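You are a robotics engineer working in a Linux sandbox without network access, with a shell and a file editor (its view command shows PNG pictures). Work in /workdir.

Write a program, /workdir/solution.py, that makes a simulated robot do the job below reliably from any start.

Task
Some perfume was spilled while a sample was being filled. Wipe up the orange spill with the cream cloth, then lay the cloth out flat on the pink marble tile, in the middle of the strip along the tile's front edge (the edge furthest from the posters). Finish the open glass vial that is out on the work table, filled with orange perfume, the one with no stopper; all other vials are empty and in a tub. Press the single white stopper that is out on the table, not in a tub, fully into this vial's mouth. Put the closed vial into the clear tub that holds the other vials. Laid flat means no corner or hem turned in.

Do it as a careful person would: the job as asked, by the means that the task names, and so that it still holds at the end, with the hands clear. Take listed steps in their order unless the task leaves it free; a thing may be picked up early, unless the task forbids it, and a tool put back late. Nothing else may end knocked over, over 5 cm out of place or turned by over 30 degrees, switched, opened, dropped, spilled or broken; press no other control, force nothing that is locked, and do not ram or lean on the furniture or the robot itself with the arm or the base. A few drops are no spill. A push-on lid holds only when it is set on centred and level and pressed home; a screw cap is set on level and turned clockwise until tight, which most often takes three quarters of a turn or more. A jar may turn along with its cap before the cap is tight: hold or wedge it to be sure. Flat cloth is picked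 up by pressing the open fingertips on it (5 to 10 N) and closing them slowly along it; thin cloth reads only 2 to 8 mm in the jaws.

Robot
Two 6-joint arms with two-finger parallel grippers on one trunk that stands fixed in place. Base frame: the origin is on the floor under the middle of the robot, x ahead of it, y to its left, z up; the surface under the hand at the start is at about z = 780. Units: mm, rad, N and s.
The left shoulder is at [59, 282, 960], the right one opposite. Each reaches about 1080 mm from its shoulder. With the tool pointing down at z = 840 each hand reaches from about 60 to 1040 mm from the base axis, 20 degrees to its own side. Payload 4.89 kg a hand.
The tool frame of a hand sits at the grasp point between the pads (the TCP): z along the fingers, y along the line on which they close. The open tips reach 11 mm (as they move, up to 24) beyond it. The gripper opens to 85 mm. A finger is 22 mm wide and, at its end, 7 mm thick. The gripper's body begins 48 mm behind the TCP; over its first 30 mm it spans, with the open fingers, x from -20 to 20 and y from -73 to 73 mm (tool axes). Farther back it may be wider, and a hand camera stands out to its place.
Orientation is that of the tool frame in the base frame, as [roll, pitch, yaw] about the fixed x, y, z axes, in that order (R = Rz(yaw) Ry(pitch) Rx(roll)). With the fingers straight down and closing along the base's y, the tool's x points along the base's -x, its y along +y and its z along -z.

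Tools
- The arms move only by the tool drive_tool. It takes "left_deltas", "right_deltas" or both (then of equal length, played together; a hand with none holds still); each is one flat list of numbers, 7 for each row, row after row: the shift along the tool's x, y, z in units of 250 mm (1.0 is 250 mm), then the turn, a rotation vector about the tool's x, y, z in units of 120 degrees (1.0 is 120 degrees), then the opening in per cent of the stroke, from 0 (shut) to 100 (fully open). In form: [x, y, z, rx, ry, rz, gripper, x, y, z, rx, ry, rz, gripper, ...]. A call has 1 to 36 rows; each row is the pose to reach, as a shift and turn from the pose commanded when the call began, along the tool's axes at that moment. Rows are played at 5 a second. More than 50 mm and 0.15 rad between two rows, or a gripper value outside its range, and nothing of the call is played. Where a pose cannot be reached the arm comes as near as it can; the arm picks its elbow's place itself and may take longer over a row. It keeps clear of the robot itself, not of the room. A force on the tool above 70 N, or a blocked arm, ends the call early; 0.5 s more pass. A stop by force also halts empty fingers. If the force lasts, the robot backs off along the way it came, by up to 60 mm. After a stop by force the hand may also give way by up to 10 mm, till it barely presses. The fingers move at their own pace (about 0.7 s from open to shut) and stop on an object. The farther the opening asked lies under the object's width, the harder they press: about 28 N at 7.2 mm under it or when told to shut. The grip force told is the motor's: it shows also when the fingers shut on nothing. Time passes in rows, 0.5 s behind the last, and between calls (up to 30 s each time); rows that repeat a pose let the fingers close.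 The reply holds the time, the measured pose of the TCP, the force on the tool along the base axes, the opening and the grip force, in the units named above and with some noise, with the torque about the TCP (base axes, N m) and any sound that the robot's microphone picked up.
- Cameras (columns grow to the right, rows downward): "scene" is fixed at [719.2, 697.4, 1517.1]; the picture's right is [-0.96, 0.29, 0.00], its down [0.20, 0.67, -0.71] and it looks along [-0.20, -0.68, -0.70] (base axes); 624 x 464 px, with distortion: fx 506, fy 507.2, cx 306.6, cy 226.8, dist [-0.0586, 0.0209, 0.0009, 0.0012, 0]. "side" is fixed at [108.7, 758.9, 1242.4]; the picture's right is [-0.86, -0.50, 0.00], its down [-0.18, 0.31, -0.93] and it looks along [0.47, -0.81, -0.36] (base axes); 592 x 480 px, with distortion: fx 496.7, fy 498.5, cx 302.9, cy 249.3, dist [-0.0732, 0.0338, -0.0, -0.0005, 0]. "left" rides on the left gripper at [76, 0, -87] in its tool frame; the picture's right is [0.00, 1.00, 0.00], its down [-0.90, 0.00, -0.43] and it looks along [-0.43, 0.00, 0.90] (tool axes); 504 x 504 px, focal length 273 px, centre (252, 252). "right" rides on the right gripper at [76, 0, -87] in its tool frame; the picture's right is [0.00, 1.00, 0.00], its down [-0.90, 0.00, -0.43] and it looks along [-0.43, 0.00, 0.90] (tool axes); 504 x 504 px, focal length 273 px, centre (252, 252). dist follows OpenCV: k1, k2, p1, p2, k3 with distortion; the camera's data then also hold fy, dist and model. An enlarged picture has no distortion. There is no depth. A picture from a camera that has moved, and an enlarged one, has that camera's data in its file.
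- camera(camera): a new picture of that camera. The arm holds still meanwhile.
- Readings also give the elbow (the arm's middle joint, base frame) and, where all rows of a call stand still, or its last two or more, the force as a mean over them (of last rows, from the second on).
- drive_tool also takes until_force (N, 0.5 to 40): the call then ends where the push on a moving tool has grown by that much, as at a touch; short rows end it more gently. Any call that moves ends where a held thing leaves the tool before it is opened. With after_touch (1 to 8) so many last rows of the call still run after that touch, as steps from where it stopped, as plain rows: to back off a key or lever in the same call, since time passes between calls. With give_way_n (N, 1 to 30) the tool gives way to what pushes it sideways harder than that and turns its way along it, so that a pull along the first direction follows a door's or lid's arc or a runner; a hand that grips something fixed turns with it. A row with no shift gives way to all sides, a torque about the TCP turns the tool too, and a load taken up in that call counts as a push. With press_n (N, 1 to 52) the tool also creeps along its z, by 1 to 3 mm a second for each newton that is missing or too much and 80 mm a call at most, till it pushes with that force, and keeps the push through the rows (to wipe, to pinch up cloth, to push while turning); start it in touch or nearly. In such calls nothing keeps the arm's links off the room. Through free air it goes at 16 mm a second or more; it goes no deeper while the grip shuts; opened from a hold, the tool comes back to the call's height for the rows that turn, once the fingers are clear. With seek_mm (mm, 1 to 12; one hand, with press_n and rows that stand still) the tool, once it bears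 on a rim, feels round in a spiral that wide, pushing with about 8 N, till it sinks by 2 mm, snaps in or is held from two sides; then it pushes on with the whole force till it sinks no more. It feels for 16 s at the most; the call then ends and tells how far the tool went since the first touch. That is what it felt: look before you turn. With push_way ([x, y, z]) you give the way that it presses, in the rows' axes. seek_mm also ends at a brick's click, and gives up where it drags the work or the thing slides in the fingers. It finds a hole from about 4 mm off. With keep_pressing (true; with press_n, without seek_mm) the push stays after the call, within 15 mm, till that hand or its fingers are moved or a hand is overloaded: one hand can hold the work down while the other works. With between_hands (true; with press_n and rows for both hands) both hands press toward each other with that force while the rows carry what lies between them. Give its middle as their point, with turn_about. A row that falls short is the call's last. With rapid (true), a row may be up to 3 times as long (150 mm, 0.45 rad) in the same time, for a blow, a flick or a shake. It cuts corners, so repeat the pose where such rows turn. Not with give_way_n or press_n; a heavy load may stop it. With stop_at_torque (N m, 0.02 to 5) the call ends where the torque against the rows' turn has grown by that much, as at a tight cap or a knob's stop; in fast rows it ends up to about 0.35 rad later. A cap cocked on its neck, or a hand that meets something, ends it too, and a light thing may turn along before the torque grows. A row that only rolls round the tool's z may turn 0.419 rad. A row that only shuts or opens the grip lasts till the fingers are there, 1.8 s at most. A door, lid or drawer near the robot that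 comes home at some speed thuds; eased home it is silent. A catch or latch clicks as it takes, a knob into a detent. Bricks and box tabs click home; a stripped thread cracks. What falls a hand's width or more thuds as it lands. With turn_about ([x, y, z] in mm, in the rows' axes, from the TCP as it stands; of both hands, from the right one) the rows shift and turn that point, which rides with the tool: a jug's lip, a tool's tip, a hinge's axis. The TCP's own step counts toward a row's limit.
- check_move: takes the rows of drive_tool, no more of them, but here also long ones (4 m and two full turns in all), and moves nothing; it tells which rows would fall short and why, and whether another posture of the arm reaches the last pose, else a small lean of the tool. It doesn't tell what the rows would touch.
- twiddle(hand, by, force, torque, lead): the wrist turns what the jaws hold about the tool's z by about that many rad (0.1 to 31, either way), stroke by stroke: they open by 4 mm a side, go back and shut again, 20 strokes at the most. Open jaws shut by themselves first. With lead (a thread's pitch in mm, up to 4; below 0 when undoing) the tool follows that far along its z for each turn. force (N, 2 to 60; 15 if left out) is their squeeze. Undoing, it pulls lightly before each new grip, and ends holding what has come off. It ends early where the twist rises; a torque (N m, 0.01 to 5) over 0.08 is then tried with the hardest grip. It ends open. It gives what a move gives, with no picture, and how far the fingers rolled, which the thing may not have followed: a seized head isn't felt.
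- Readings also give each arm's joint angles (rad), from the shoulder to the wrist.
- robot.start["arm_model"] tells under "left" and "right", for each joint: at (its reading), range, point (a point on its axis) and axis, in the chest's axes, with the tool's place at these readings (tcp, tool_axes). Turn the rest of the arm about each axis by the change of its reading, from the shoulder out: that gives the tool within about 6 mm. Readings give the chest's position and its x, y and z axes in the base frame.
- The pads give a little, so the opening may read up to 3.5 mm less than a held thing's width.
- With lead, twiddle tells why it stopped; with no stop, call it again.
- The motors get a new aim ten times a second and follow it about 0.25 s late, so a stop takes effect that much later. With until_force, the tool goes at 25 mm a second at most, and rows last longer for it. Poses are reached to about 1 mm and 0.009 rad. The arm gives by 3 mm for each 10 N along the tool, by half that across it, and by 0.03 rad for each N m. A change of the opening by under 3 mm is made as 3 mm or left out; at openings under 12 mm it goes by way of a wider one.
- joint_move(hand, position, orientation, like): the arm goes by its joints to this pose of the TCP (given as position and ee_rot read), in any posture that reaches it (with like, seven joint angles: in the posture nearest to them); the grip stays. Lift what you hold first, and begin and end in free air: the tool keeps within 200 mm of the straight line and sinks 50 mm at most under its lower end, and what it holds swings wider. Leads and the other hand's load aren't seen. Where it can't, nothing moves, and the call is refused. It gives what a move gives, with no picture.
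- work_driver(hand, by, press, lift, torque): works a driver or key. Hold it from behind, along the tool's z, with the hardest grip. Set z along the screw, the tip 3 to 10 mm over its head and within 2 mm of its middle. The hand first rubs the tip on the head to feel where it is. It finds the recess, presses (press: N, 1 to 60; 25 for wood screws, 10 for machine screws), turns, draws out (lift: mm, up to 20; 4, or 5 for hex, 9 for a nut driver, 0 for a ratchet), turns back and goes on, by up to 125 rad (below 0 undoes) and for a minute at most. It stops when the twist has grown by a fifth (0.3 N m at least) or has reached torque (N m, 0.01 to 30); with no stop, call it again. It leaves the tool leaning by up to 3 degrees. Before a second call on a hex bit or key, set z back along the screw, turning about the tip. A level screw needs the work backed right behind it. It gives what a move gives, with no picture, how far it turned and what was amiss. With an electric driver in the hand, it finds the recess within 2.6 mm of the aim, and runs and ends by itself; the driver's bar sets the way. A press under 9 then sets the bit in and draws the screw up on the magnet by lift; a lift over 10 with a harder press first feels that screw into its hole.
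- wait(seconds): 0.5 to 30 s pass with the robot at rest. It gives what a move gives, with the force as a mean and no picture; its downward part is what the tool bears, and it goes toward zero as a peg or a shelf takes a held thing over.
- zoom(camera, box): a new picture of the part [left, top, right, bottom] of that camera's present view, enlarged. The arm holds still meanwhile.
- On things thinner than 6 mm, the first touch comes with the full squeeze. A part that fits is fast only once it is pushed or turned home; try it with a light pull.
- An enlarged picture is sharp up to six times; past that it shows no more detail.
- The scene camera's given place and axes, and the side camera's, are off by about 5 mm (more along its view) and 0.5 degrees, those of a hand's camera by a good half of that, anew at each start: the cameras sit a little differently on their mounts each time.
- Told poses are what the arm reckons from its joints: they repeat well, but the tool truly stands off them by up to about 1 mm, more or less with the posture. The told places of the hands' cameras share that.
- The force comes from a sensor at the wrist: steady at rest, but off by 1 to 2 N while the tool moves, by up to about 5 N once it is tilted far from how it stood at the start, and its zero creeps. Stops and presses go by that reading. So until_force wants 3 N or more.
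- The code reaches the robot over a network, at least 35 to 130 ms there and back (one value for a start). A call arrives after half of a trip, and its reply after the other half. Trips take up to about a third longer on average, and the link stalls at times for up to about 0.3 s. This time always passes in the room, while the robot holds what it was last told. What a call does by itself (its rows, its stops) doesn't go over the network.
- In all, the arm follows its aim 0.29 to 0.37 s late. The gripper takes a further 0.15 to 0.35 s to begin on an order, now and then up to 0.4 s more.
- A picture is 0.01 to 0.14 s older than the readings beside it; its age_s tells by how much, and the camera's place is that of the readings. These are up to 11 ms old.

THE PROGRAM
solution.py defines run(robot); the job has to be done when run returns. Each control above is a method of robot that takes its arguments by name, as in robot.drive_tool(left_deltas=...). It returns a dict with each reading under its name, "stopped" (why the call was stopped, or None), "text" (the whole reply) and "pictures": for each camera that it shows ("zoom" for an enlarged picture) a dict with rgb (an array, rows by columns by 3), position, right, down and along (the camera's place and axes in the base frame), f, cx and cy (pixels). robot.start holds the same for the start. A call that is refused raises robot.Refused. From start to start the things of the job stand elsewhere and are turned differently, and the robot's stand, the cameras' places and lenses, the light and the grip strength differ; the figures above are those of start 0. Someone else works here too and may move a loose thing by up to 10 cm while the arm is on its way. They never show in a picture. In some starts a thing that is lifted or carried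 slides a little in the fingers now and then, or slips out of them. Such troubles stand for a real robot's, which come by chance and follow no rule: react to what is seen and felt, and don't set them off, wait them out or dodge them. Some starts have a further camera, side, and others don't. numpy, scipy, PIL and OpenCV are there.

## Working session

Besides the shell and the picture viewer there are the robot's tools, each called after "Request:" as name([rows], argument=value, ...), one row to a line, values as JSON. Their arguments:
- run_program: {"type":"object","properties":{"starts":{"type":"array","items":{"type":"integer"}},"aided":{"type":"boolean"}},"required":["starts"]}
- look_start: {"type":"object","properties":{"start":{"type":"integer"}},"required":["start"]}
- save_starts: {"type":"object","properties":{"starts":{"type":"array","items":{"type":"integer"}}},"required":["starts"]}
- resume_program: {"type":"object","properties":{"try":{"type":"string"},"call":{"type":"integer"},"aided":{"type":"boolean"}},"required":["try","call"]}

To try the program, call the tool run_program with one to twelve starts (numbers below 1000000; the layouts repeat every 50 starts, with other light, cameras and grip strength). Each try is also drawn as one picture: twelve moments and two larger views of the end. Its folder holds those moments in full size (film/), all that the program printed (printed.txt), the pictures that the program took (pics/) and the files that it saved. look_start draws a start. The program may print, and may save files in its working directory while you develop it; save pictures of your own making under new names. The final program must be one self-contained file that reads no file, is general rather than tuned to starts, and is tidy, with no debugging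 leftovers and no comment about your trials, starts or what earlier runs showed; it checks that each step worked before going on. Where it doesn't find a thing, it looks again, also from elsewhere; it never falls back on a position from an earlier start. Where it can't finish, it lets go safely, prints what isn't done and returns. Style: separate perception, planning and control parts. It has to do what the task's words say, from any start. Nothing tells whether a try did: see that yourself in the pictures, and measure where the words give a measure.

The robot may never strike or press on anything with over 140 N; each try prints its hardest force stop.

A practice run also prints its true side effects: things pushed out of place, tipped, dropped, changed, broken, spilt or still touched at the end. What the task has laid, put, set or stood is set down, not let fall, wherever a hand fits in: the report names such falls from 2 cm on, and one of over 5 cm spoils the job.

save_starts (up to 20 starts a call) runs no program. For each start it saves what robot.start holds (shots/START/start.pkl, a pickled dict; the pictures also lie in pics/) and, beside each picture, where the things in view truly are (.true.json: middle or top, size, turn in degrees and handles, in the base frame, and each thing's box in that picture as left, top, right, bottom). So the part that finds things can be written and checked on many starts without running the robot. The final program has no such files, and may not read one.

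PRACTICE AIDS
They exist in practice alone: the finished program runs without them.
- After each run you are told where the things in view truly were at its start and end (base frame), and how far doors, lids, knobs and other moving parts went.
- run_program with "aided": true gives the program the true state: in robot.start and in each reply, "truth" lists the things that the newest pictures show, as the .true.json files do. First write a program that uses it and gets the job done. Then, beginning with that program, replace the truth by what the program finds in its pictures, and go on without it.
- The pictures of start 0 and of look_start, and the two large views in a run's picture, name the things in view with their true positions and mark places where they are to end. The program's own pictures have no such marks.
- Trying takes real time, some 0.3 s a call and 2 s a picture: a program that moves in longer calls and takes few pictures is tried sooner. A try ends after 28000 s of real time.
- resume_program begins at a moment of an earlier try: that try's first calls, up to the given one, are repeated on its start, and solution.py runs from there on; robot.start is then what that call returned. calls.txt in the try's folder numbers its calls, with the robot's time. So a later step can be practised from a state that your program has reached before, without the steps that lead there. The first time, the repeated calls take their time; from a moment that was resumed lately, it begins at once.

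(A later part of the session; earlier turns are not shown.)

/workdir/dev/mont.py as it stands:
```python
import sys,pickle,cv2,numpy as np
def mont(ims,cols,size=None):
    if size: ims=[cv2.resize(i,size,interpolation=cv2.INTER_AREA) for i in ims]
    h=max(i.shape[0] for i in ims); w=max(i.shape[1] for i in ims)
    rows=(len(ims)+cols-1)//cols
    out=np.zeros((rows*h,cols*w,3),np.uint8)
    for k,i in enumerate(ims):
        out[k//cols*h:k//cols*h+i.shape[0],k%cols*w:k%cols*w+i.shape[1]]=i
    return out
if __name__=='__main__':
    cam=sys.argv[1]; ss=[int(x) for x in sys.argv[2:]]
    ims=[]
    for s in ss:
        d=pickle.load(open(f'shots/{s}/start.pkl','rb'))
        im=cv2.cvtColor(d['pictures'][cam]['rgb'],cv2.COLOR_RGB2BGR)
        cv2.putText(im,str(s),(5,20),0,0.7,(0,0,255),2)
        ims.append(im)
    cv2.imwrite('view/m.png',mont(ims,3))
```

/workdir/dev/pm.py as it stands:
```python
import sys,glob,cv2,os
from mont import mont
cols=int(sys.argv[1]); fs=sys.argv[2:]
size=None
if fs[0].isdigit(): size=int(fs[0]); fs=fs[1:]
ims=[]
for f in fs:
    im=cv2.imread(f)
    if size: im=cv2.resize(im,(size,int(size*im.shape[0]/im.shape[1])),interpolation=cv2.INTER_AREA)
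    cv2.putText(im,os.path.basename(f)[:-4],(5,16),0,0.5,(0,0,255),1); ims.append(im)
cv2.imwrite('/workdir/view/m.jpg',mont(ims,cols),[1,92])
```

Request:
run_program(starts=[0], aided=true)

```text
start 0: the program ran to its end; ended at 50 s after 41 calls; force stops 0; side effects: none; picture: runs/008_start0/film.png
truly, at the start (base frame, mm): cleaning cloth middle [754.0, 65.0, 784.0], its own corners [[701.0, 141.0, 785.0], [673.0, 24.0, 783.0], [806.0, -10.0, 784.0], [833.0, 104.0, 786.0]], 98% lying open; pink tile front edge top [630.0, 50.0, 780.0], turned -90.0 degrees; glass vial middle [573.0, 324.0, 798.0], turned 55.0 degrees; vial tub top [793.0, 249.0, 782.0], turned 62.0 degrees; vial stopper middle [510.0, -49.0, 783.0], turned 54.0 degrees; vial stopper middle [744.0, -170.0, 794.0], turned -130.0 degrees; vial stopper middle [745.0, -164.0, 785.0], turned -127.0 degrees; vial stopper middle [744.0, -166.0, 789.0], turned -145.0 degrees; vial stopper middle [750.0, -162.0, 788.0], turned -173.0 degrees; vial stopper middle [763.0, -162.0, 788.0], turned -118.0 degrees; vial stopper middle [755.0, -154.0, 794.0], turned -103.0 degrees; vial stopper middle [765.0, -189.0, 798.0], turned -152.0 degrees; vial stopper middle [745.0, -175.0, 788.0], turned -4.0 degrees; vial stopper middle [752.0, -170.0, 791.0], turned -58.0 degrees; vial stopper middle [775.0, -152.0, 797.0], turned 11.0 degrees; cotton bud middle [775.0, -179.0, 802.0], turned -138.0 degrees
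truly, at the end (base frame, mm): cleaning cloth middle [754.0, 65.0, 784.0], its own corners [[701.0, 141.0, 785.0], [673.0, 24.0, 783.0], [806.0, -10.0, 784.0], [833.0, 104.0, 786.0]], 98% lying open; pink tile front edge top [630.0, 50.0, 780.0], turned -90.0 degrees; glass vial middle [573.0, 324.0, 798.0], turned 55.0 degrees; vial tub top [793.0, 249.0, 782.0], turned 62.0 degrees; vial stopper middle [510.0, -49.0, 783.0], turned 54.0 degrees; vial stopper middle [739.0, 238.0, 804.0], turned -143.0 degrees; glass vial middle [739.0, 238.0, 800.0], turned -143.0 degrees; vial stopper middle [733.0, 269.0, 804.0], turned 106.0 degrees; vial stopper middle [757.0, 228.0, 804.0], turned -32.0 degrees; glass vial middle [733.0, 269.0, 800.0], turned 106.0 degrees; glass vial middle [757.0, 228.0, 800.0], turned -32.0 degrees; vial stopper middle [778.0, 216.0, 804.0], turned 116.0 degrees; glass vial middle [778.0, 216.0, 800.0], turned 116.0 degrees; vial stopper middle [761.0, 258.0, 804.0], turned -106.0 degrees; vial stopper middle [759.0, 277.0, 804.0], turned 143.0 degrees; glass vial middle [759.0, 277.0, 800.0], turned 143.0 degrees
far along as the tool got
tilt -42 t 5.7 right [449.7, -200.4, 805.7] [-3.14, -0.733, 3.14] F [0.0, 1.2, 1.4] T [-0.06, -0.07, 0.09] w 16.8 0.2
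 sharp corner z 780.1322235415015 round 782.1935818143126
stopped: stopped in row 6 (right hand): the force on the tool changed by as much as was asked; the commanded pose now lies on the row's line, as far along as the tool got
tilt -20 t 11.1 right [450.1, -199.8, 806.5] [3.141, -0.353, 3.141] F [-0.4, 0.0, 0.8] T [0.03, -0.03, 0.0] w 16.8 0.1
 sharp corner z 779.7078209278058 round 781.1280909644629
stopped: stopped in row 7 (right hand): the force on the tool changed by as much as was asked; the commanded pose now lies on the row's line, as far along as the tool got
tilt 42 t 17.9 right [449.4, -200.3, 805.5] [3.138, 0.735, 3.14] F [-1.4, 1.6, 0.1] T [-0.19, -0.26, -0.1] w 16.8 0.1
 sharp corner z 779.948805122369 round 782.0108707302757
[ 0.04 -0.04  0.19] step err [-0.14  0.34 -0.19] settle [0. 0. 0.] cum [-0.14  0.34 -0.19] rot [ 1.98 -0.94 -1.24]
[ 0.1  -0.54  0.36] step err [ 0.3  -0.56 -0.16] settle [0.  0.  0.1] cum [ 0.16 -0.22 -0.25] rot [ 1.98 -0.94 -1.24]
[ 3.91  2.84 -2.11] step err [ 0.69  0.36 -0.19] settle [-0.1 -0.1  0.1] cum [ 0.75  0.03 -0.34] rot [ 1.87 -1.04 -1.36]
[-0.38 -0.19  0.01] step err [ 0.38  0.19 -0.01] settle [0. 0. 0.] cum [ 1.13  0.22 -0.35] rot [ 1.87 -1.04 -1.36]
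[-0.7  -0.07 -0.37] step err [-0.6   0.27  0.47] settle [ 0.1  0.  -0.1] cum [0.62 0.49 0.02] rot [ 2.46 -0.54 -0.71]
[-7.32 -5.44 -3.16] step err [ 0.02 -0.66  0.26] settle [ 0.   0.  -0.1] cum [ 0.65 -0.17  0.18] rot [ 2.46 -0.54 -0.71]
[ 0.  0. -0.] step err [0. 0. 0.] settle [0. 0. 0.] cum [ 0.65 -0.17  0.18] rot [ 2.46 -0.54 -0.71]
[ 0.41 -0.2   0.11] step err [-0.41  0.2  -0.11] settle [0. 0. 0.] cum [0.24 0.03 0.08] rot [ 1.87 -1.04 -1.36]
[ 0.9   0.09 -0.74] step err [ 0.3  -0.49 -0.26] settle [-0.1  0.   0.1] cum [ 0.43 -0.47 -0.08] rot [ 2.46 -0.54 -0.71]
[-2.77 -1.37  0.66] step err [0.27 1.07 0.34] settle [ 0.1 -0.1 -0.1] cum [0.8  0.51 0.16] rot [ 2.57 -0.45 -0.59]
[-0.3  -0.06 -0.05] step err [ 0.1  -1.04  0.05] settle [0.  0.1 0. ] cum [ 0.9  -0.43  0.21] rot [ 2.57 -0.45 -0.59]
[0.16 0.06 0.11] step err [-0.16 -0.06 -0.11] settle [0. 0. 0.] cum [ 0.74 -0.49  0.1 ] rot [ 2.57 -0.45 -0.59]
[-6.54 -1.3   7.84] step err [-0.56  0.3  -0.94] settle [0.2 0.  0.2] cum [ 0.38 -0.2  -0.64] rot [ 2.57 -0.45 -0.59]
[ 0. -0.  0.] step err [0. 0. 0.] settle [0. 0. 0.] cum [ 0.38 -0.2  -0.64] rot [ 0.59  0.49 -1.36]
```

```bash
cd /workdir; mkdir -p src
cat > src/a_geometry.py <<'E'
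"""Wipe up the spill, lay the cloth flat, stopper the open vial and stand it in the tub.

The file has five parts: geometry, perception, planning, control and the job itself.
Lengths are in mm and angles in degrees; places are in the robot's base frame.
"""
from dataclasses import dataclass

import cv2
import numpy as np
from scipy import ndimage
from scipy.optimize import least_squares, minimize
from scipy.spatial import cKDTree
from scipy.spatial.transform import Rotation

# ======================================================================================
# Geometry
# ======================================================================================

UP = np.array([0.0, 0.0, 1.0])
TABLE_Z = 780.0

STROKE = 85.2
PAD_HALF_WIDTH = 11.0
PAD_CORNER_RADIUS = 5.0
PAD_THICKNESS = 7.5

PICTURE_SIZE = 504
FOCAL_LENGTH = 272.8
CAMERA_PLACE = np.array([76.5, 0.0, -86.0])
CAMERA_AXES = np.array([[0.0, -0.9029, -0.4298], [1.0, 0.0, 0.0], [0.0, -0.4298, 0.9029]])

VIAL_RADIUS = 6.0
VIAL_HEIGHT = 36.0
CLOSED_HEIGHT = 40.2
PERFUME_RADIUS = 4.9
PERFUME_LEVELS = (1.5, 18.0)

HEAD_RADIUS = 5.85
HEAD_LENGTH = 4.4
PLUG_END = 10.8
STOPPER_LENGTH = 36.0
WAND_RADIUS = 0.95
# The stopper's outline: (start, end, radius at start, radius at end), from the top of its head.
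STOPPER_PARTS = ((0.0, HEAD_LENGTH, HEAD_RADIUS, HEAD_RADIUS),
                 (HEAD_LENGTH, PLUG_END, 4.3, 3.5),
                 (PLUG_END, STOPPER_LENGTH, WAND_RADIUS, WAND_RADIUS))
LYING_SLOPE = 8.8


def unit(vector):
    vector = np.asarray(vector, float)
    return vector / np.linalg.norm(vector)


def distance(a, b):
    """Distance between two places, seen from above."""
    return float(np.hypot(a[0] - b[0], a[1] - b[1]))


def at_height(place, height):
    """The point that lies `height` above the table at `place`."""
    return np.array([place[0], place[1], TABLE_Z + height])


def heading(angle):
    return np.array([np.cos(np.radians(angle)), np.sin(np.radians(angle)), 0.0])


def bearing(vector):
    return float(np.degrees(np.arctan2(vector[1], vector[0])))


def wrap(angle, period=360.0):
    return (angle + period / 2) % period - period / 2


def angle_between(a, b):
    return float(np.degrees(np.arccos(np.clip(unit(a) @ unit(b), -1.0, 1.0))))


def turn_onto(a, b):
    """The smallest rotation that takes direction a to direction b."""
    return Rotation.align_vectors([unit(b)], [unit(a)])[0].as_matrix()


def attitude(yaw=0.0, tilt=0.0):
    """Tool axes with the hand's camera facing along `yaw` and the fingers raised that way by `tilt`."""
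    return Rotation.from_euler("ZY", [yaw, -tilt], degrees=True).as_matrix() @ np.diag([-1.0, 1.0, -1.0])


def tip_reach(opening):
    """How far the fingertips stand beyond the TCP at this opening."""
    return float(np.sqrt(57.15 ** 2 - (opening / 2 - 4.9) ** 2) - 32.4)


@dataclass
class Pose:
    """A frame: its origin and its axes (as columns)."""
    origin: np.ndarray
    axes: np.ndarray

    @staticmethod
    def placing(local, place, axes):
        """The frame with these axes whose point `local` lies at `place`."""
        return Pose(np.asarray(place, float) - axes @ np.asarray(local, float), axes)

    def to_world(self, local):
        return np.asarray(local, float) @ self.axes.T + self.origin

    def to_local(self, points):
        return (np.asarray(points, float) - self.origin) @ self.axes

    def carrying(self, frame):
        return Pose(self.to_world(frame.origin), self.axes @ frame.axes)

    def shifted(self, shift):
        return Pose(self.origin + shift, self.axes)

    def raised(self, height):
        return self.shifted(height * UP)


@dataclass
class Stopper:
    """The top of the stopper's head and the direction in which its wand points."""
    top: np.ndarray
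    axis: np.ndarray

    @staticmethod
    def lying(place, yaw):
        slope = np.radians(LYING_SLOPE)
        height = HEAD_RADIUS * np.cos(slope) + HEAD_LENGTH * np.sin(slope)
        return Stopper(at_height(place, height), heading(yaw) * np.cos(slope) - UP * np.sin(slope))

    def point(self, along):
        return self.top + along * self.axis

    def to_world(self, pose):
        return Stopper(pose.to_world(self.top), pose.axes @ self.axis)

    def to_local(self, pose):
        return Stopper(pose.to_local(self.top), self.axis @ pose.axes)


E
cat > src/b1_view.py <<'E'
# ======================================================================================
# Perception
# ======================================================================================

class View:
    """A picture from a hand's camera, with the frame of the camera that took it."""

    def __init__(self, picture, camera, balance=(1.0, 1.0, 1.0)):
        self.rgb = picture["rgb"].astype(np.float32) * np.float32(balance)
        self.focal = picture["f"]
        self.centre = np.array([picture["cx"], picture["cy"]]) - 0.5
        self.camera = camera

    def project(self, points):
        local = self.camera.to_local(points)
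        return local[..., :2] / np.maximum(local[..., 2:], 1.0) * self.focal + self.centre

    def on_plane(self, pixels, height=0.0):
        """Where the rays through these pixels meet the level `height` above the table."""
        flat = (np.asarray(pixels, float) - self.centre) / self.focal
        rays = np.concatenate([flat, np.ones_like(flat[..., :1])], axis=-1) @ self.camera.axes.T
        return self.camera.origin + rays * (TABLE_Z + height - self.camera.origin[2]) / rays[..., 2:]

    def scale_at(self, point):
        """Pixels per mm at this point."""
        return self.focal / self.camera.to_local(point)[2]

    def shows(self, points, margin=2):
        pixels = self.project(points)
        return np.all((pixels >= margin) & (pixels < np.array(self.rgb.shape[1::-1]) - margin), axis=-1)


def sample(image, pixels):
    """The image's values at (column, row) pairs."""
    return ndimage.map_coordinates(image, [pixels[..., 1], pixels[..., 0]], order=1, mode="nearest")


def whiteness(rgb):
    return rgb.min(axis=-1)


def pad_outline(side):
    """The edge of an open pad's inner face near its tip, in the tool frame."""
    radius, tip = PAD_CORNER_RADIUS, tip_reach(STROKE)
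    inset = PAD_HALF_WIDTH - radius
    arc = np.linspace(0, np.pi / 2, 60)
    near = np.c_[inset + radius * np.cos(arc), tip - radius + radius * np.sin(arc)]
    end = np.c_[np.linspace(inset, -inset, 100), np.full(100, tip)][1:-1]
    far = near[::-1] * [-1, 1]
    back = np.c_[np.full(120, -PAD_HALF_WIDTH), np.linspace(tip - radius, tip - 20, 120)][1:]
    flat = np.vstack([near, end, far, back])
    return np.c_[flat[:, 0], np.full(len(flat), side * STROKE / 2), flat[:, 1]]


def pad_edge(view, side):
    """Pixels on the inner edge of the dark pad that reaches into an enlarged picture."""
    grey = cv2.GaussianBlur(view.rgb.mean(axis=2), (0, 0), 1.0)
    grey = grey if side < 0 else grey[:, ::-1]
    level = (np.percentile(grey, 8) + np.median(grey[:, -100:])) / 2
    labels, count = ndimage.label(grey < level)
    if not count:
        return np.zeros((0, 2))
    pad = labels == 1 + np.argmax(np.bincount(labels.ravel())[1:])
    top = np.flatnonzero(pad.any(axis=1))[0]
    rows = np.arange(top + 3, min(top + 330, len(pad)), 3)
    columns = np.array([np.flatnonzero(pad[row]).max(initial=0) + 0.5 for row in rows])
    return np.c_[columns if side < 0 else pad.shape[1] - 1 - columns, rows]


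def fit_camera_mount(views):
    """The camera's frame on the tool, from enlarged pictures of both open pads; None if they don't fit."""
    edges = {side: pad_edge(view, side) for side, view in views.items()}
    if min(len(edge) for edge in edges.values()) < 60:
        return None

    def mount(change):
        return Pose(CAMERA_PLACE + change[:3], CAMERA_AXES @ Rotation.from_rotvec(change[3:] / 1000).as_matrix())

    def misfit(change):
        gaps = []
        for side, view in views.items():
            view.camera = mount(change)
            outline = view.project(pad_outline(side))
            nearest = cKDTree(outline).query(edges[side])[1]
            along = np.gradient(outline, axis=0)[nearest]
            offset = edges[side] - outline[nearest]
            gaps.append((offset[:, 0] * along[:, 1] - offset[:, 1] * along[:, 0]) / np.hypot(*along.T))
        return np.concatenate(gaps + [change[:3] / 3, change[3:] / 2])

    fit = least_squares(misfit, np.zeros(6), loss="soft_l1")
    return mount(fit.x) if np.percentile(np.abs(fit.fun), 80) < 1.5 else None


E
cat > dev/t_cal.py <<'E'
import sys,pickle
exec(open('/workdir/src/a_geometry.py').read()+open('/workdir/src/b1_view.py').read())
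np.set_printoptions(precision=3,suppress=True)
v={s:View(pickle.load(open(f'/workdir/runs/007_start0/{n}.pkl','rb')),None) for s,n in((-1,'fl'),(1,'fr'))}
m=fit_camera_mount(v); print(m.origin-CAMERA_PLACE,Rotation.from_matrix(CAMERA_AXES.T@m.axes).as_rotvec()*1000,[tip_reach(w) for w in(85.2,42.7,11.5,0)])
E
python3 dev/t_cal.py
cat > src/b2_stopper.py <<'E'
def stopper_outline(view, stopper, start=0.0):
    """Pixels on the stopper's silhouette from `start` to the wand's tip, with their outward normals."""
    across = unit(np.cross(stopper.axis, stopper.point(PLUG_END) - view.camera.origin))
    points, outward = [], []
    for first, last, first_radius, last_radius in STOPPER_PARTS:
        along = np.arange(first + 0.5, last - 0.4, 0.5 if first < PLUG_END else 0.8)
        along = along[along >= start]
        radius = np.interp(along, [first, last], [first_radius, last_radius])
        for side in (-1, 1):
            points.append(stopper.top + np.outer(along, stopper.axis) + side * np.outer(radius, across))
            outward.append(np.tile(side * across, (len(along), 1)))
    depth = np.cross(across, stopper.axis)
    depth *= np.sign(depth @ (stopper.top - view.camera.origin))
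    for along, radius, way, count in ((0.0, HEAD_RADIUS, -1, 15), (STOPPER_LENGTH, WAND_RADIUS, 1, 5)):
        if along >= start:
            facing = np.sign(way * stopper.axis @ (view.camera.origin - stopper.point(along)))
            arc = np.linspace(-0.9, 0.9, count)
            rim = np.outer(np.sin(arc), across) + facing * np.outer(np.cos(arc), depth)
            points.append(stopper.point(along) + radius * rim)
            outward.append(np.tile(way * stopper.axis, (count, 1)))
    points, outward = np.vstack(points), np.vstack(outward)
    pixels = view.project(points)
    normals = view.project(points + 0.1 * outward) - pixels
    return pixels, normals / np.linalg.norm(normals, axis=1, keepdims=True)


class EdgeMap:
    """Tells how well an outline lies on the edges of a picture."""

    def __init__(self, rgb, blur):
        smooth = cv2.GaussianBlur(whiteness(rgb), (0, 0), blur)
        self.slopes = [slope * 2.5 * blur for slope in np.gradient(smooth)[::-1]]

    def support(self, pixels, normals):
        """From 0 (no edge under the outline) to 1 (a strong one all along it)."""
        step = np.abs(sum(sample(slope, pixels) * normals[:, k] for k, slope in enumerate(self.slopes)))
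        return float(np.mean(step / (step + 20.0)))


def climb(score, start, steps):
    """The parameters near `start` at which the score is highest."""
    simplex = np.vstack([start, start + np.diag(steps)])
    options = {"initial_simplex": simplex, "xatol": 0.01, "fatol": 1e-4, "maxfev": 150 * len(start)}
    return minimize(lambda values: -score(values), start, method="Nelder-Mead", options=options).x


def refine_lying_stopper(view, guess):
    """The lying stopper fitted to a close picture, and the support that the picture gives it."""
    values = np.array([*guess.top[:2], bearing(guess.axis)])
    for blur in (0.45, 0.18):
        edges = EdgeMap(view.rgb, blur * view.scale_at(guess.top))

        def score(trial):
            return edges.support(*stopper_outline(view, Stopper.lying(trial[:2], trial[2])))

        values = climb(score, values, np.array([1.0, 1.0, 3.0]) * blur)
    return Stopper.lying(values[:2], values[2]), score(values)


class Plan:
    """A view redrawn as a map of the level `height` above the table; x runs down the rows, y along them."""

    def __init__(self, view, low, high, step, height=0.0):
        self.low, self.step, self.height = np.array(low[:2], float), step, height
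        shape = np.ceil((np.array(high[:2]) - self.low) / step).astype(int)
        points = self.to_world(np.moveaxis(np.indices(shape)[::-1], 0, -1))
        source = view.rgb
        shrink = view.scale_at(points[shape[0] // 2, shape[1] // 2]) * step
        if shrink > 1.5:
            source = cv2.GaussianBlur(source, (0, 0), 0.35 * shrink)
        self.rgb = cv2.remap(source, view.project(points).astype(np.float32), None, cv2.INTER_LINEAR,
                             borderMode=cv2.BORDER_REPLICATE)
        self.seen = view.shows(points)

    @staticmethod
    def around(view, place, reach, step, height=0.0):
        return Plan(view, np.array(place[:2]) - reach, np.array(place[:2]) + reach, step, height)

    def to_world(self, pixels):
        flat = np.asarray(pixels, float)[..., ::-1] * self.step + self.low
        return np.concatenate([flat, np.full_like(flat[..., :1], TABLE_Z + self.height)], axis=-1)

    def to_pixels(self, points):
        return ((np.asarray(points, float)[..., :2] - self.low) / self.step)[..., ::-1]


def stopper_stencil(yaw, step):
    """A lying stopper from above, centred on its middle, as weights: positive on it, negative round it."""
    span = np.arange(-int(23 / step), int(23 / step) + 1) * step
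    x, y = np.meshgrid(span, span, indexing="ij")
    way = heading(yaw)
    along, across = x * way[0] + y * way[1] + STOPPER_LENGTH / 2, np.abs(y * way[0] - x * way[1])
    stencils = []
    for parts in (STOPPER_PARTS[:2], STOPPER_PARTS[2:]):
        outside = np.full(x.shape, np.inf)
        for first, last, first_radius, last_radius in parts:
            radius = np.interp(along, [first, last], [first_radius, last_radius])
            outside = np.minimum(outside, np.max([across - radius, first - along, along - last], axis=0))
        inner = np.clip(0.5 - outside / step, 0, 1)
        outer = (outside > 0.8) & (outside < 3.5) & ((along > PLUG_END + 1) | (parts[0][0] == 0))
        stencils.append(np.float32(inner / inner.sum() - outer / outer.sum()))
    return stencils


def spot_lying_stoppers(view, place, reach, count=4):
    """Likely lying stoppers within `reach` of `place`, the likeliest first, each with its contrast."""
    plan = Plan.around(view, place, reach, 0.6, height=3.5)
    white = whiteness(plan.rgb)
    best, yaws = np.zeros(white.shape, np.float32), np.zeros(white.shape)
    for yaw in range(0, 360, 6):
        head, wand = (np.maximum(cv2.filter2D(white, -1, part), 0) for part in stopper_stencil(yaw, plan.step))
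        contrast = np.sqrt(head * wand)
        yaws[contrast > best] = yaw
        best = np.maximum(best, contrast)
    best[~plan.seen] = 0
    found = []
    for _ in range(count):
        row, column = np.unravel_index(np.argmax(best), best.shape)
        yaw = yaws[row, column]
        top = plan.to_world([column, row]) - heading(yaw) * STOPPER_LENGTH / 2
        found.append((Stopper.lying(top, yaw), float(best[row, column])))
        cv2.circle(best, (int(column), int(row)), int(20 / plan.step), 0, -1)
    return found


E
cat > src/d_control.py <<'E'
# ======================================================================================
# Control
# ======================================================================================

class JobError(Exception):
    """A step cannot be finished."""


class Readings:
    """The newest readings of the robot, kept up to date by every call made through it."""

    def __init__(self, robot):
        self.robot = robot
        self.latest = dict(robot.start)

    def call(self, control, **arguments):
        reply = getattr(self.robot, control)(**arguments)
        self.latest.update(reply)
        return reply


class Hand:
    """One arm with its gripper and camera."""

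    ROWS_PER_CALL = 36
    ROW_TIME = 0.2
    ROW_TURN = 0.13

    def __init__(self, readings, name):
        self.readings, self.name = readings, name
        self.opening = min(self.width, STROKE)
        self.mount = Pose(CAMERA_PLACE, CAMERA_AXES)
        self.balance = np.ones(3)

    def reading(self, what):
        return np.array(self.readings.latest[f"{self.name}_{what}"], float)

    @property
    def pose(self):
        return Pose(self.reading("position"), Rotation.from_euler("xyz", self.reading("ee_rot")).as_matrix())

    @property
    def width(self):
        return float(self.reading("grip_width"))

    def deltas(self, rows):
        start, flat = self.pose, []
        for pose, opening in rows:
            turn = Rotation.from_matrix(start.axes.T @ pose.axes).as_rotvec(degrees=True)
            flat += [*start.to_local(pose.origin) / 250, *turn / 120, min(100.0, 100 * opening / STROKE)]
        return {f"{self.name}_deltas": [float(value) for value in flat]}

    def play(self, rows, **options):
        """Drives through (pose, opening) rows; returns why the drive stopped early, or None."""
        for first in range(0, len(rows), self.ROWS_PER_CALL):
            part = rows[first:first + self.ROWS_PER_CALL]
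            reply = self.readings.call("drive_tool", **self.deltas(part), **options)
            self.opening = part[-1][1]
            if reply["stopped"]:
                return reply["stopped"]
        return None

    def steps_through(self, poses, speed):
        """Poses, one for each row, along straight lines through the given ones."""
        steps, start = [], self.pose
        for goal in poses:
            shift = goal.origin - start.origin
            turn = Rotation.from_matrix(start.axes.T @ goal.axes).as_rotvec()
            count = int(np.ceil(max(np.linalg.norm(shift) / (speed * self.ROW_TIME),
                                    np.linalg.norm(turn) / self.ROW_TURN, 1)))
            for share in np.arange(1, count + 1) / count:
                steps.append(Pose(start.origin + share * shift,
                                  start.axes @ Rotation.from_rotvec(share * turn).as_matrix()))
            start = goal
        return steps

    def move(self, *poses, speed=200.0, opening=None, rest=0, **options):
        opening = self.opening if opening is None else opening
        steps = self.steps_through(poses, speed)
        return self.play([(step, opening) for step in steps + steps[-1:] * rest], **options)

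    def set_opening(self, opening, pace=STROKE):
        """Moves the fingers, by about `pace` mm in each row."""
        count = max(1, int(abs(opening - self.opening) / pace))
        openings = list(np.linspace(self.opening, opening, count + 1)[1:]) + [opening] * 3
        return self.play([(self.pose, value) for value in openings])

    def touch(self, depth, force=3.5, speed=8.0):
        """Goes straight down by up to `depth`; tells whether the tool met something."""
        return self.move(self.pose.raised(-depth), speed=speed, until_force=force) is not None

    def settle(self, pose, point, tolerance=0.35, tries=6):
        """Nudges the tool until its `point` is where `pose` has it; returns the remaining error."""
        for attempt in range(tries + 1):
            error = pose.to_world(point) - self.pose.to_world(point)
            if np.linalg.norm(error * [1, 1, 0.5]) <= tolerance or attempt == tries:
                return float(np.linalg.norm(error[:2]))
            self.move(self.pose.shifted(error * (1.0 if np.linalg.norm(error) > 1.2 else 0.7)), rest=1)

    def picture(self):
        reply = self.readings.call("camera", camera=self.name)
        return View(reply["pictures"][self.name], self.pose.carrying(self.mount), self.balance)

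    def enlargement(self, centre, half):
        half = int(np.clip(half, PICTURE_SIZE / 12, PICTURE_SIZE / 2))
        column, row = (int(np.clip(value, half, PICTURE_SIZE - half)) for value in centre)
        box = [column - half, row - half, column + half, row + half]
        reply = self.readings.call("zoom", camera=self.name, box=box)
        return View(reply["pictures"]["zoom"], self.pose.carrying(self.mount), self.balance)

    def close_up(self, point, reach):
        """An enlarged picture of what lies within `reach` of a point."""
        local = self.pose.carrying(self.mount).to_local(point)
        return self.enlargement(local[:2] / local[2] * FOCAL_LENGTH + PICTURE_SIZE / 2,
                                reach / local[2] * FOCAL_LENGTH)

    def calibrate(self):
        """Finds the camera's mount and colour cast; the open hand must face the bare grey table."""
        views = {side: self.enlargement((PICTURE_SIZE / 2 + side * 100, 320), 48) for side in (-1, 1)}
        mount = fit_camera_mount(views)
        if mount is not None:
            self.mount = mount
        return mount is not None


E
cat > dev/dbg.py <<'E'
import pickle
np.set_printoptions(precision=2,suppress=True)
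_n=[0]
def keep(view,name):
    _n[0]+=1
    d=dict(view.__dict__); d['rgb']=np.clip(view.rgb,0,255).astype(np.uint8); d['camera']=(view.camera.origin,view.camera.axes)
    pickle.dump(d,open(f'{_n[0]:03d}_{name}.pkl','wb')); return view
def show(h,tag=''):
    L=h.readings.latest; n=h.name
    print(tag,'t',L['time'],n,L[n+'_position'],L[n+'_ee_rot'],'F',L[n+'_force'],'w',L[n+'_grip_width'],L[n+'_grip_force'])
def near(h,name,p,r=60):
    for t in h.readings.latest.get('truth',[]):
        c=t.get('centre',t.get('top'))
        if t['name']==name and distance(c,p)<r: print('   truth',name,c,t.get('tilt'),t.get('foot_top_z'))
def viewing(target,dist,axes):
    return Pose.placing(CAMERA_PLACE+dist*CAMERA_AXES[:,2],target,axes)
E
cat > dev/e6.py <<'E'
def run(robot):
    rd=Readings(robot); L,R=Hand(rd,'left'),Hand(rd,'right')
    for h,y in((R,-170),(L,200)):
        h.move(Pose(np.array([400,y,950.]),attitude(0,-10)),rest=1)
        print(h.calibrate(),h.mount.origin-CAMERA_PLACE,Rotation.from_matrix(CAMERA_AXES.T@h.mount.axes).as_rotvec()*1000)
    S=np.array([510,-49,783.]); V=np.array([573,324,798.])
    for yaw,tilt,d in((0,-25,220),(90,-25,220),(-90,-25,220),(-17,-41,170)):
        R.move(viewing(S,d,attitude(yaw,tilt)),rest=1)
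        v=keep(R.close_up(S,30),'st')
        g,c=spot_lying_stoppers(v,S,30,1)[0]; st,sup=refine_lying_stopper(v,g)
        print(yaw,g.top,bearing(g.axis),c,'->',st.top,bearing(st.axis),sup)
    R.set_opening(26)
    axes=attitude(bearing(st.axis)+180,-41)
    corner=np.array([-11,0,tip_reach(12)])
    goal=Pose.placing(corner,at_height(st.point(0.7),0),axes)
    R.move(goal.raised(15)); R.move(goal.raised(4),speed=40); print(R.settle(goal.raised(4),corner))
    keep(R.close_up(S,30),'pre')
    print(R.touch(7)); show(R,'touch')
    R.set_opening(7,pace=4); show(R,'closed')
    held=st.to_local(R.pose); print(held)
    keep(R.close_up(S,30),'grip')
    R.move(R.pose.raised(60),speed=60); show(R,'up')
    keep(R.close_up(held.to_world(R.pose).point(18),30),'up')
    L.move(Pose(np.array([450,500,1000.]),attitude(-60,0)))
    axes=attitude(40,40)
    pose=Pose.placing(held.point(36),at_height(V,46),axes)
    R.move(Pose(np.array([520,150,900.]),axes),pose,rest=1); show(R,'above'); print(held.to_world(R.pose))
    L.move(viewing(at_height(V,40),200,attitude(-50,25)),rest=1); show(L)
    keep(R.close_up(at_height(V,42),48),'r'); keep(L.close_up(at_height(V,42),48),'l')
    keep(L.picture(),'lfull')
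    near(R,'vial stopper',V)
E
cat > dev/build.sh <<'E'
cd /workdir; cat src/[a-d]*.py dev/dbg.py "$@" > solution.py; python3 -m py_compile solution.py; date
E
sh dev/build.sh dev/e6.py
```

```text
[-3.072  2.949 -0.439] [0.829 2.064 0.05 ] [10.551513360998115, 22.33134385340817, 24.74367856552464, 24.5395512802832]
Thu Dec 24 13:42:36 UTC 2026
```

Request:
run_program(starts=[0], aided=true)

```text
start 0: the program ran to its end; ended at 49 s after 35 calls; force stops 0; side effects: stopper is still touched; picture: runs/009_start0/film.png
truly, at the start (base frame, mm): cleaning cloth middle [754.0, 65.0, 784.0], its own corners [[701.0, 141.0, 785.0], [673.0, 24.0, 783.0], [806.0, -10.0, 784.0], [833.0, 104.0, 786.0]], 98% lying open; pink tile front edge top [630.0, 50.0, 780.0], turned -90.0 degrees; glass vial middle [573.0, 324.0, 798.0], turned 55.0 degrees; vial tub top [793.0, 249.0, 782.0], turned 62.0 degrees; vial stopper middle [510.0, -49.0, 783.0], turned 54.0 degrees; vial stopper middle [744.0, -170.0, 794.0], turned -130.0 degrees; vial stopper middle [745.0, -164.0, 785.0], turned -127.0 degrees; vial stopper middle [744.0, -166.0, 789.0], turned -145.0 degrees; vial stopper middle [750.0, -162.0, 788.0], turned -173.0 degrees; vial stopper middle [763.0, -162.0, 788.0], turned -118.0 degrees; vial stopper middle [755.0, -154.0, 794.0], turned -103.0 degrees; vial stopper middle [765.0, -189.0, 798.0], turned -152.0 degrees; vial stopper middle [745.0, -175.0, 788.0], turned -4.0 degrees; vial stopper middle [752.0, -170.0, 791.0], turned -58.0 degrees; vial stopper middle [775.0, -152.0, 797.0], turned 11.0 degrees; cotton bud middle [775.0, -179.0, 802.0], turned -138.0 degrees
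truly, at the end (base frame, mm): cleaning cloth middle [754.0, 65.0, 784.0], its own corners [[701.0, 141.0, 785.0], [673.0, 24.0, 783.0], [806.0, -10.0, 784.0], [833.0, 104.0, 786.0]], 98% lying open; pink tile front edge top [630.0, 50.0, 780.0], turned -90.0 degrees; glass vial middle [573.0, 324.0, 798.0], turned 55.0 degrees; vial tub top [793.0, 249.0, 782.0], turned 62.0 degrees; vial stopper middle [578.0, 320.0, 841.0], turned 63.0 degrees; vial stopper middle [733.0, 269.0, 804.0], turned 106.0 degrees; glass vial middle [733.0, 269.0, 800.0], turned 106.0 degrees; vial stopper middle [739.0, 238.0, 804.0], turned -143.0 degrees; vial stopper middle [752.0, 305.0, 804.0], turned 69.0 degrees; glass vial middle [739.0, 238.0, 800.0], turned -143.0 degrees; glass vial middle [752.0, 305.0, 800.0], turned 69.0 degrees; vial stopper middle [759.0, 277.0, 804.0], turned 143.0 degrees; vial stopper middle [761.0, 258.0, 804.0], turned -106.0 degrees; glass vial middle [759.0, 277.0, 800.0], turned 143.0 degrees; glass vial middle [761.0, 258.0, 800.0], turned -106.0 degrees; vial stopper middle [757.0, 228.0, 804.0], turned -32.0 degrees
True [-3.17  2.79 -0.5 ] [ 1.61  3.17 -0.17]
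True [-0.98 -2.74 -4.61] [-0.33  3.77  3.19]
0 [527.12 -55.16 786.45] 162.0 49.37074661254883 -> [526.84 -54.63 786.45] 162.7378572198808 0.6431408306717894
90 [527.12 -55.16 786.45] 162.0 43.79153060913086 -> [526.57 -54.44 786.45] 162.7746836838004 0.606309847056727
-90 [527.12 -55.76 786.45] 162.0 40.45743179321289 -> [526.41 -55.09 786.45] 162.77963182049058 0.6047611521614994
-17 [525.92 -55.16 786.45] 162.0 33.13166046142578 -> [526.07 -54.71 786.45] 162.68606251805335 0.5536514563663143
0.40317720361347464
True
touch t 34.0 right [532.8, -56.8, 805.6] [-3.138, -0.717, 2.831] F [-0.7, 1.3, 1.8] w 25.9 0.1
closed t 37.1 right [533.0, -56.6, 805.9] [-3.14, -0.717, 2.842] F [-0.9, 2.1, 0.9] w 10.8 11.4
Stopper(top=array([-7.37, -0.21, 19.37]), axis=array([0.64, 0.  , 0.76]))
up t 39.1 right [532.4, -56.9, 865.3] [-3.14, -0.717, 2.842] F [0.1, 0.5, 0.0] w 10.8 11.0
above t 46.2 right [560.5, 312.5, 872.8] [-3.142, 0.702, -2.445] F [-1.3, 2.2, 0.6] w 10.8 11.1
Stopper(top=array([574.54, 323.98, 862.77]), axis=array([-0.,  0., -1.]))
 t 48.4 left [540.0, 364.1, 903.0] [-3.134, 0.44, 2.252] F [-6.5, 13.5, 1.3] w 86.4 1.4
   truth vial stopper [578.0, 320.0, 841.0] 1 [823.0, 859.0]
```

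```bash
cd /workdir; ls runs/009_start0/film; python3 dev/pm.py 3 $(ls runs/009_start0/pics/*zoom*.png | tail -5) $(ls runs/009_start0/pics/*left.png | tail -1)
```

```text
00_0s.png
01_7s.png
02_7s.png
03_17s.png
04_23s.png
05_29s.png
06_29s.png
07_34s.png
08_39s.png
09_46s.png
10_46s.png
11_49s.png
```

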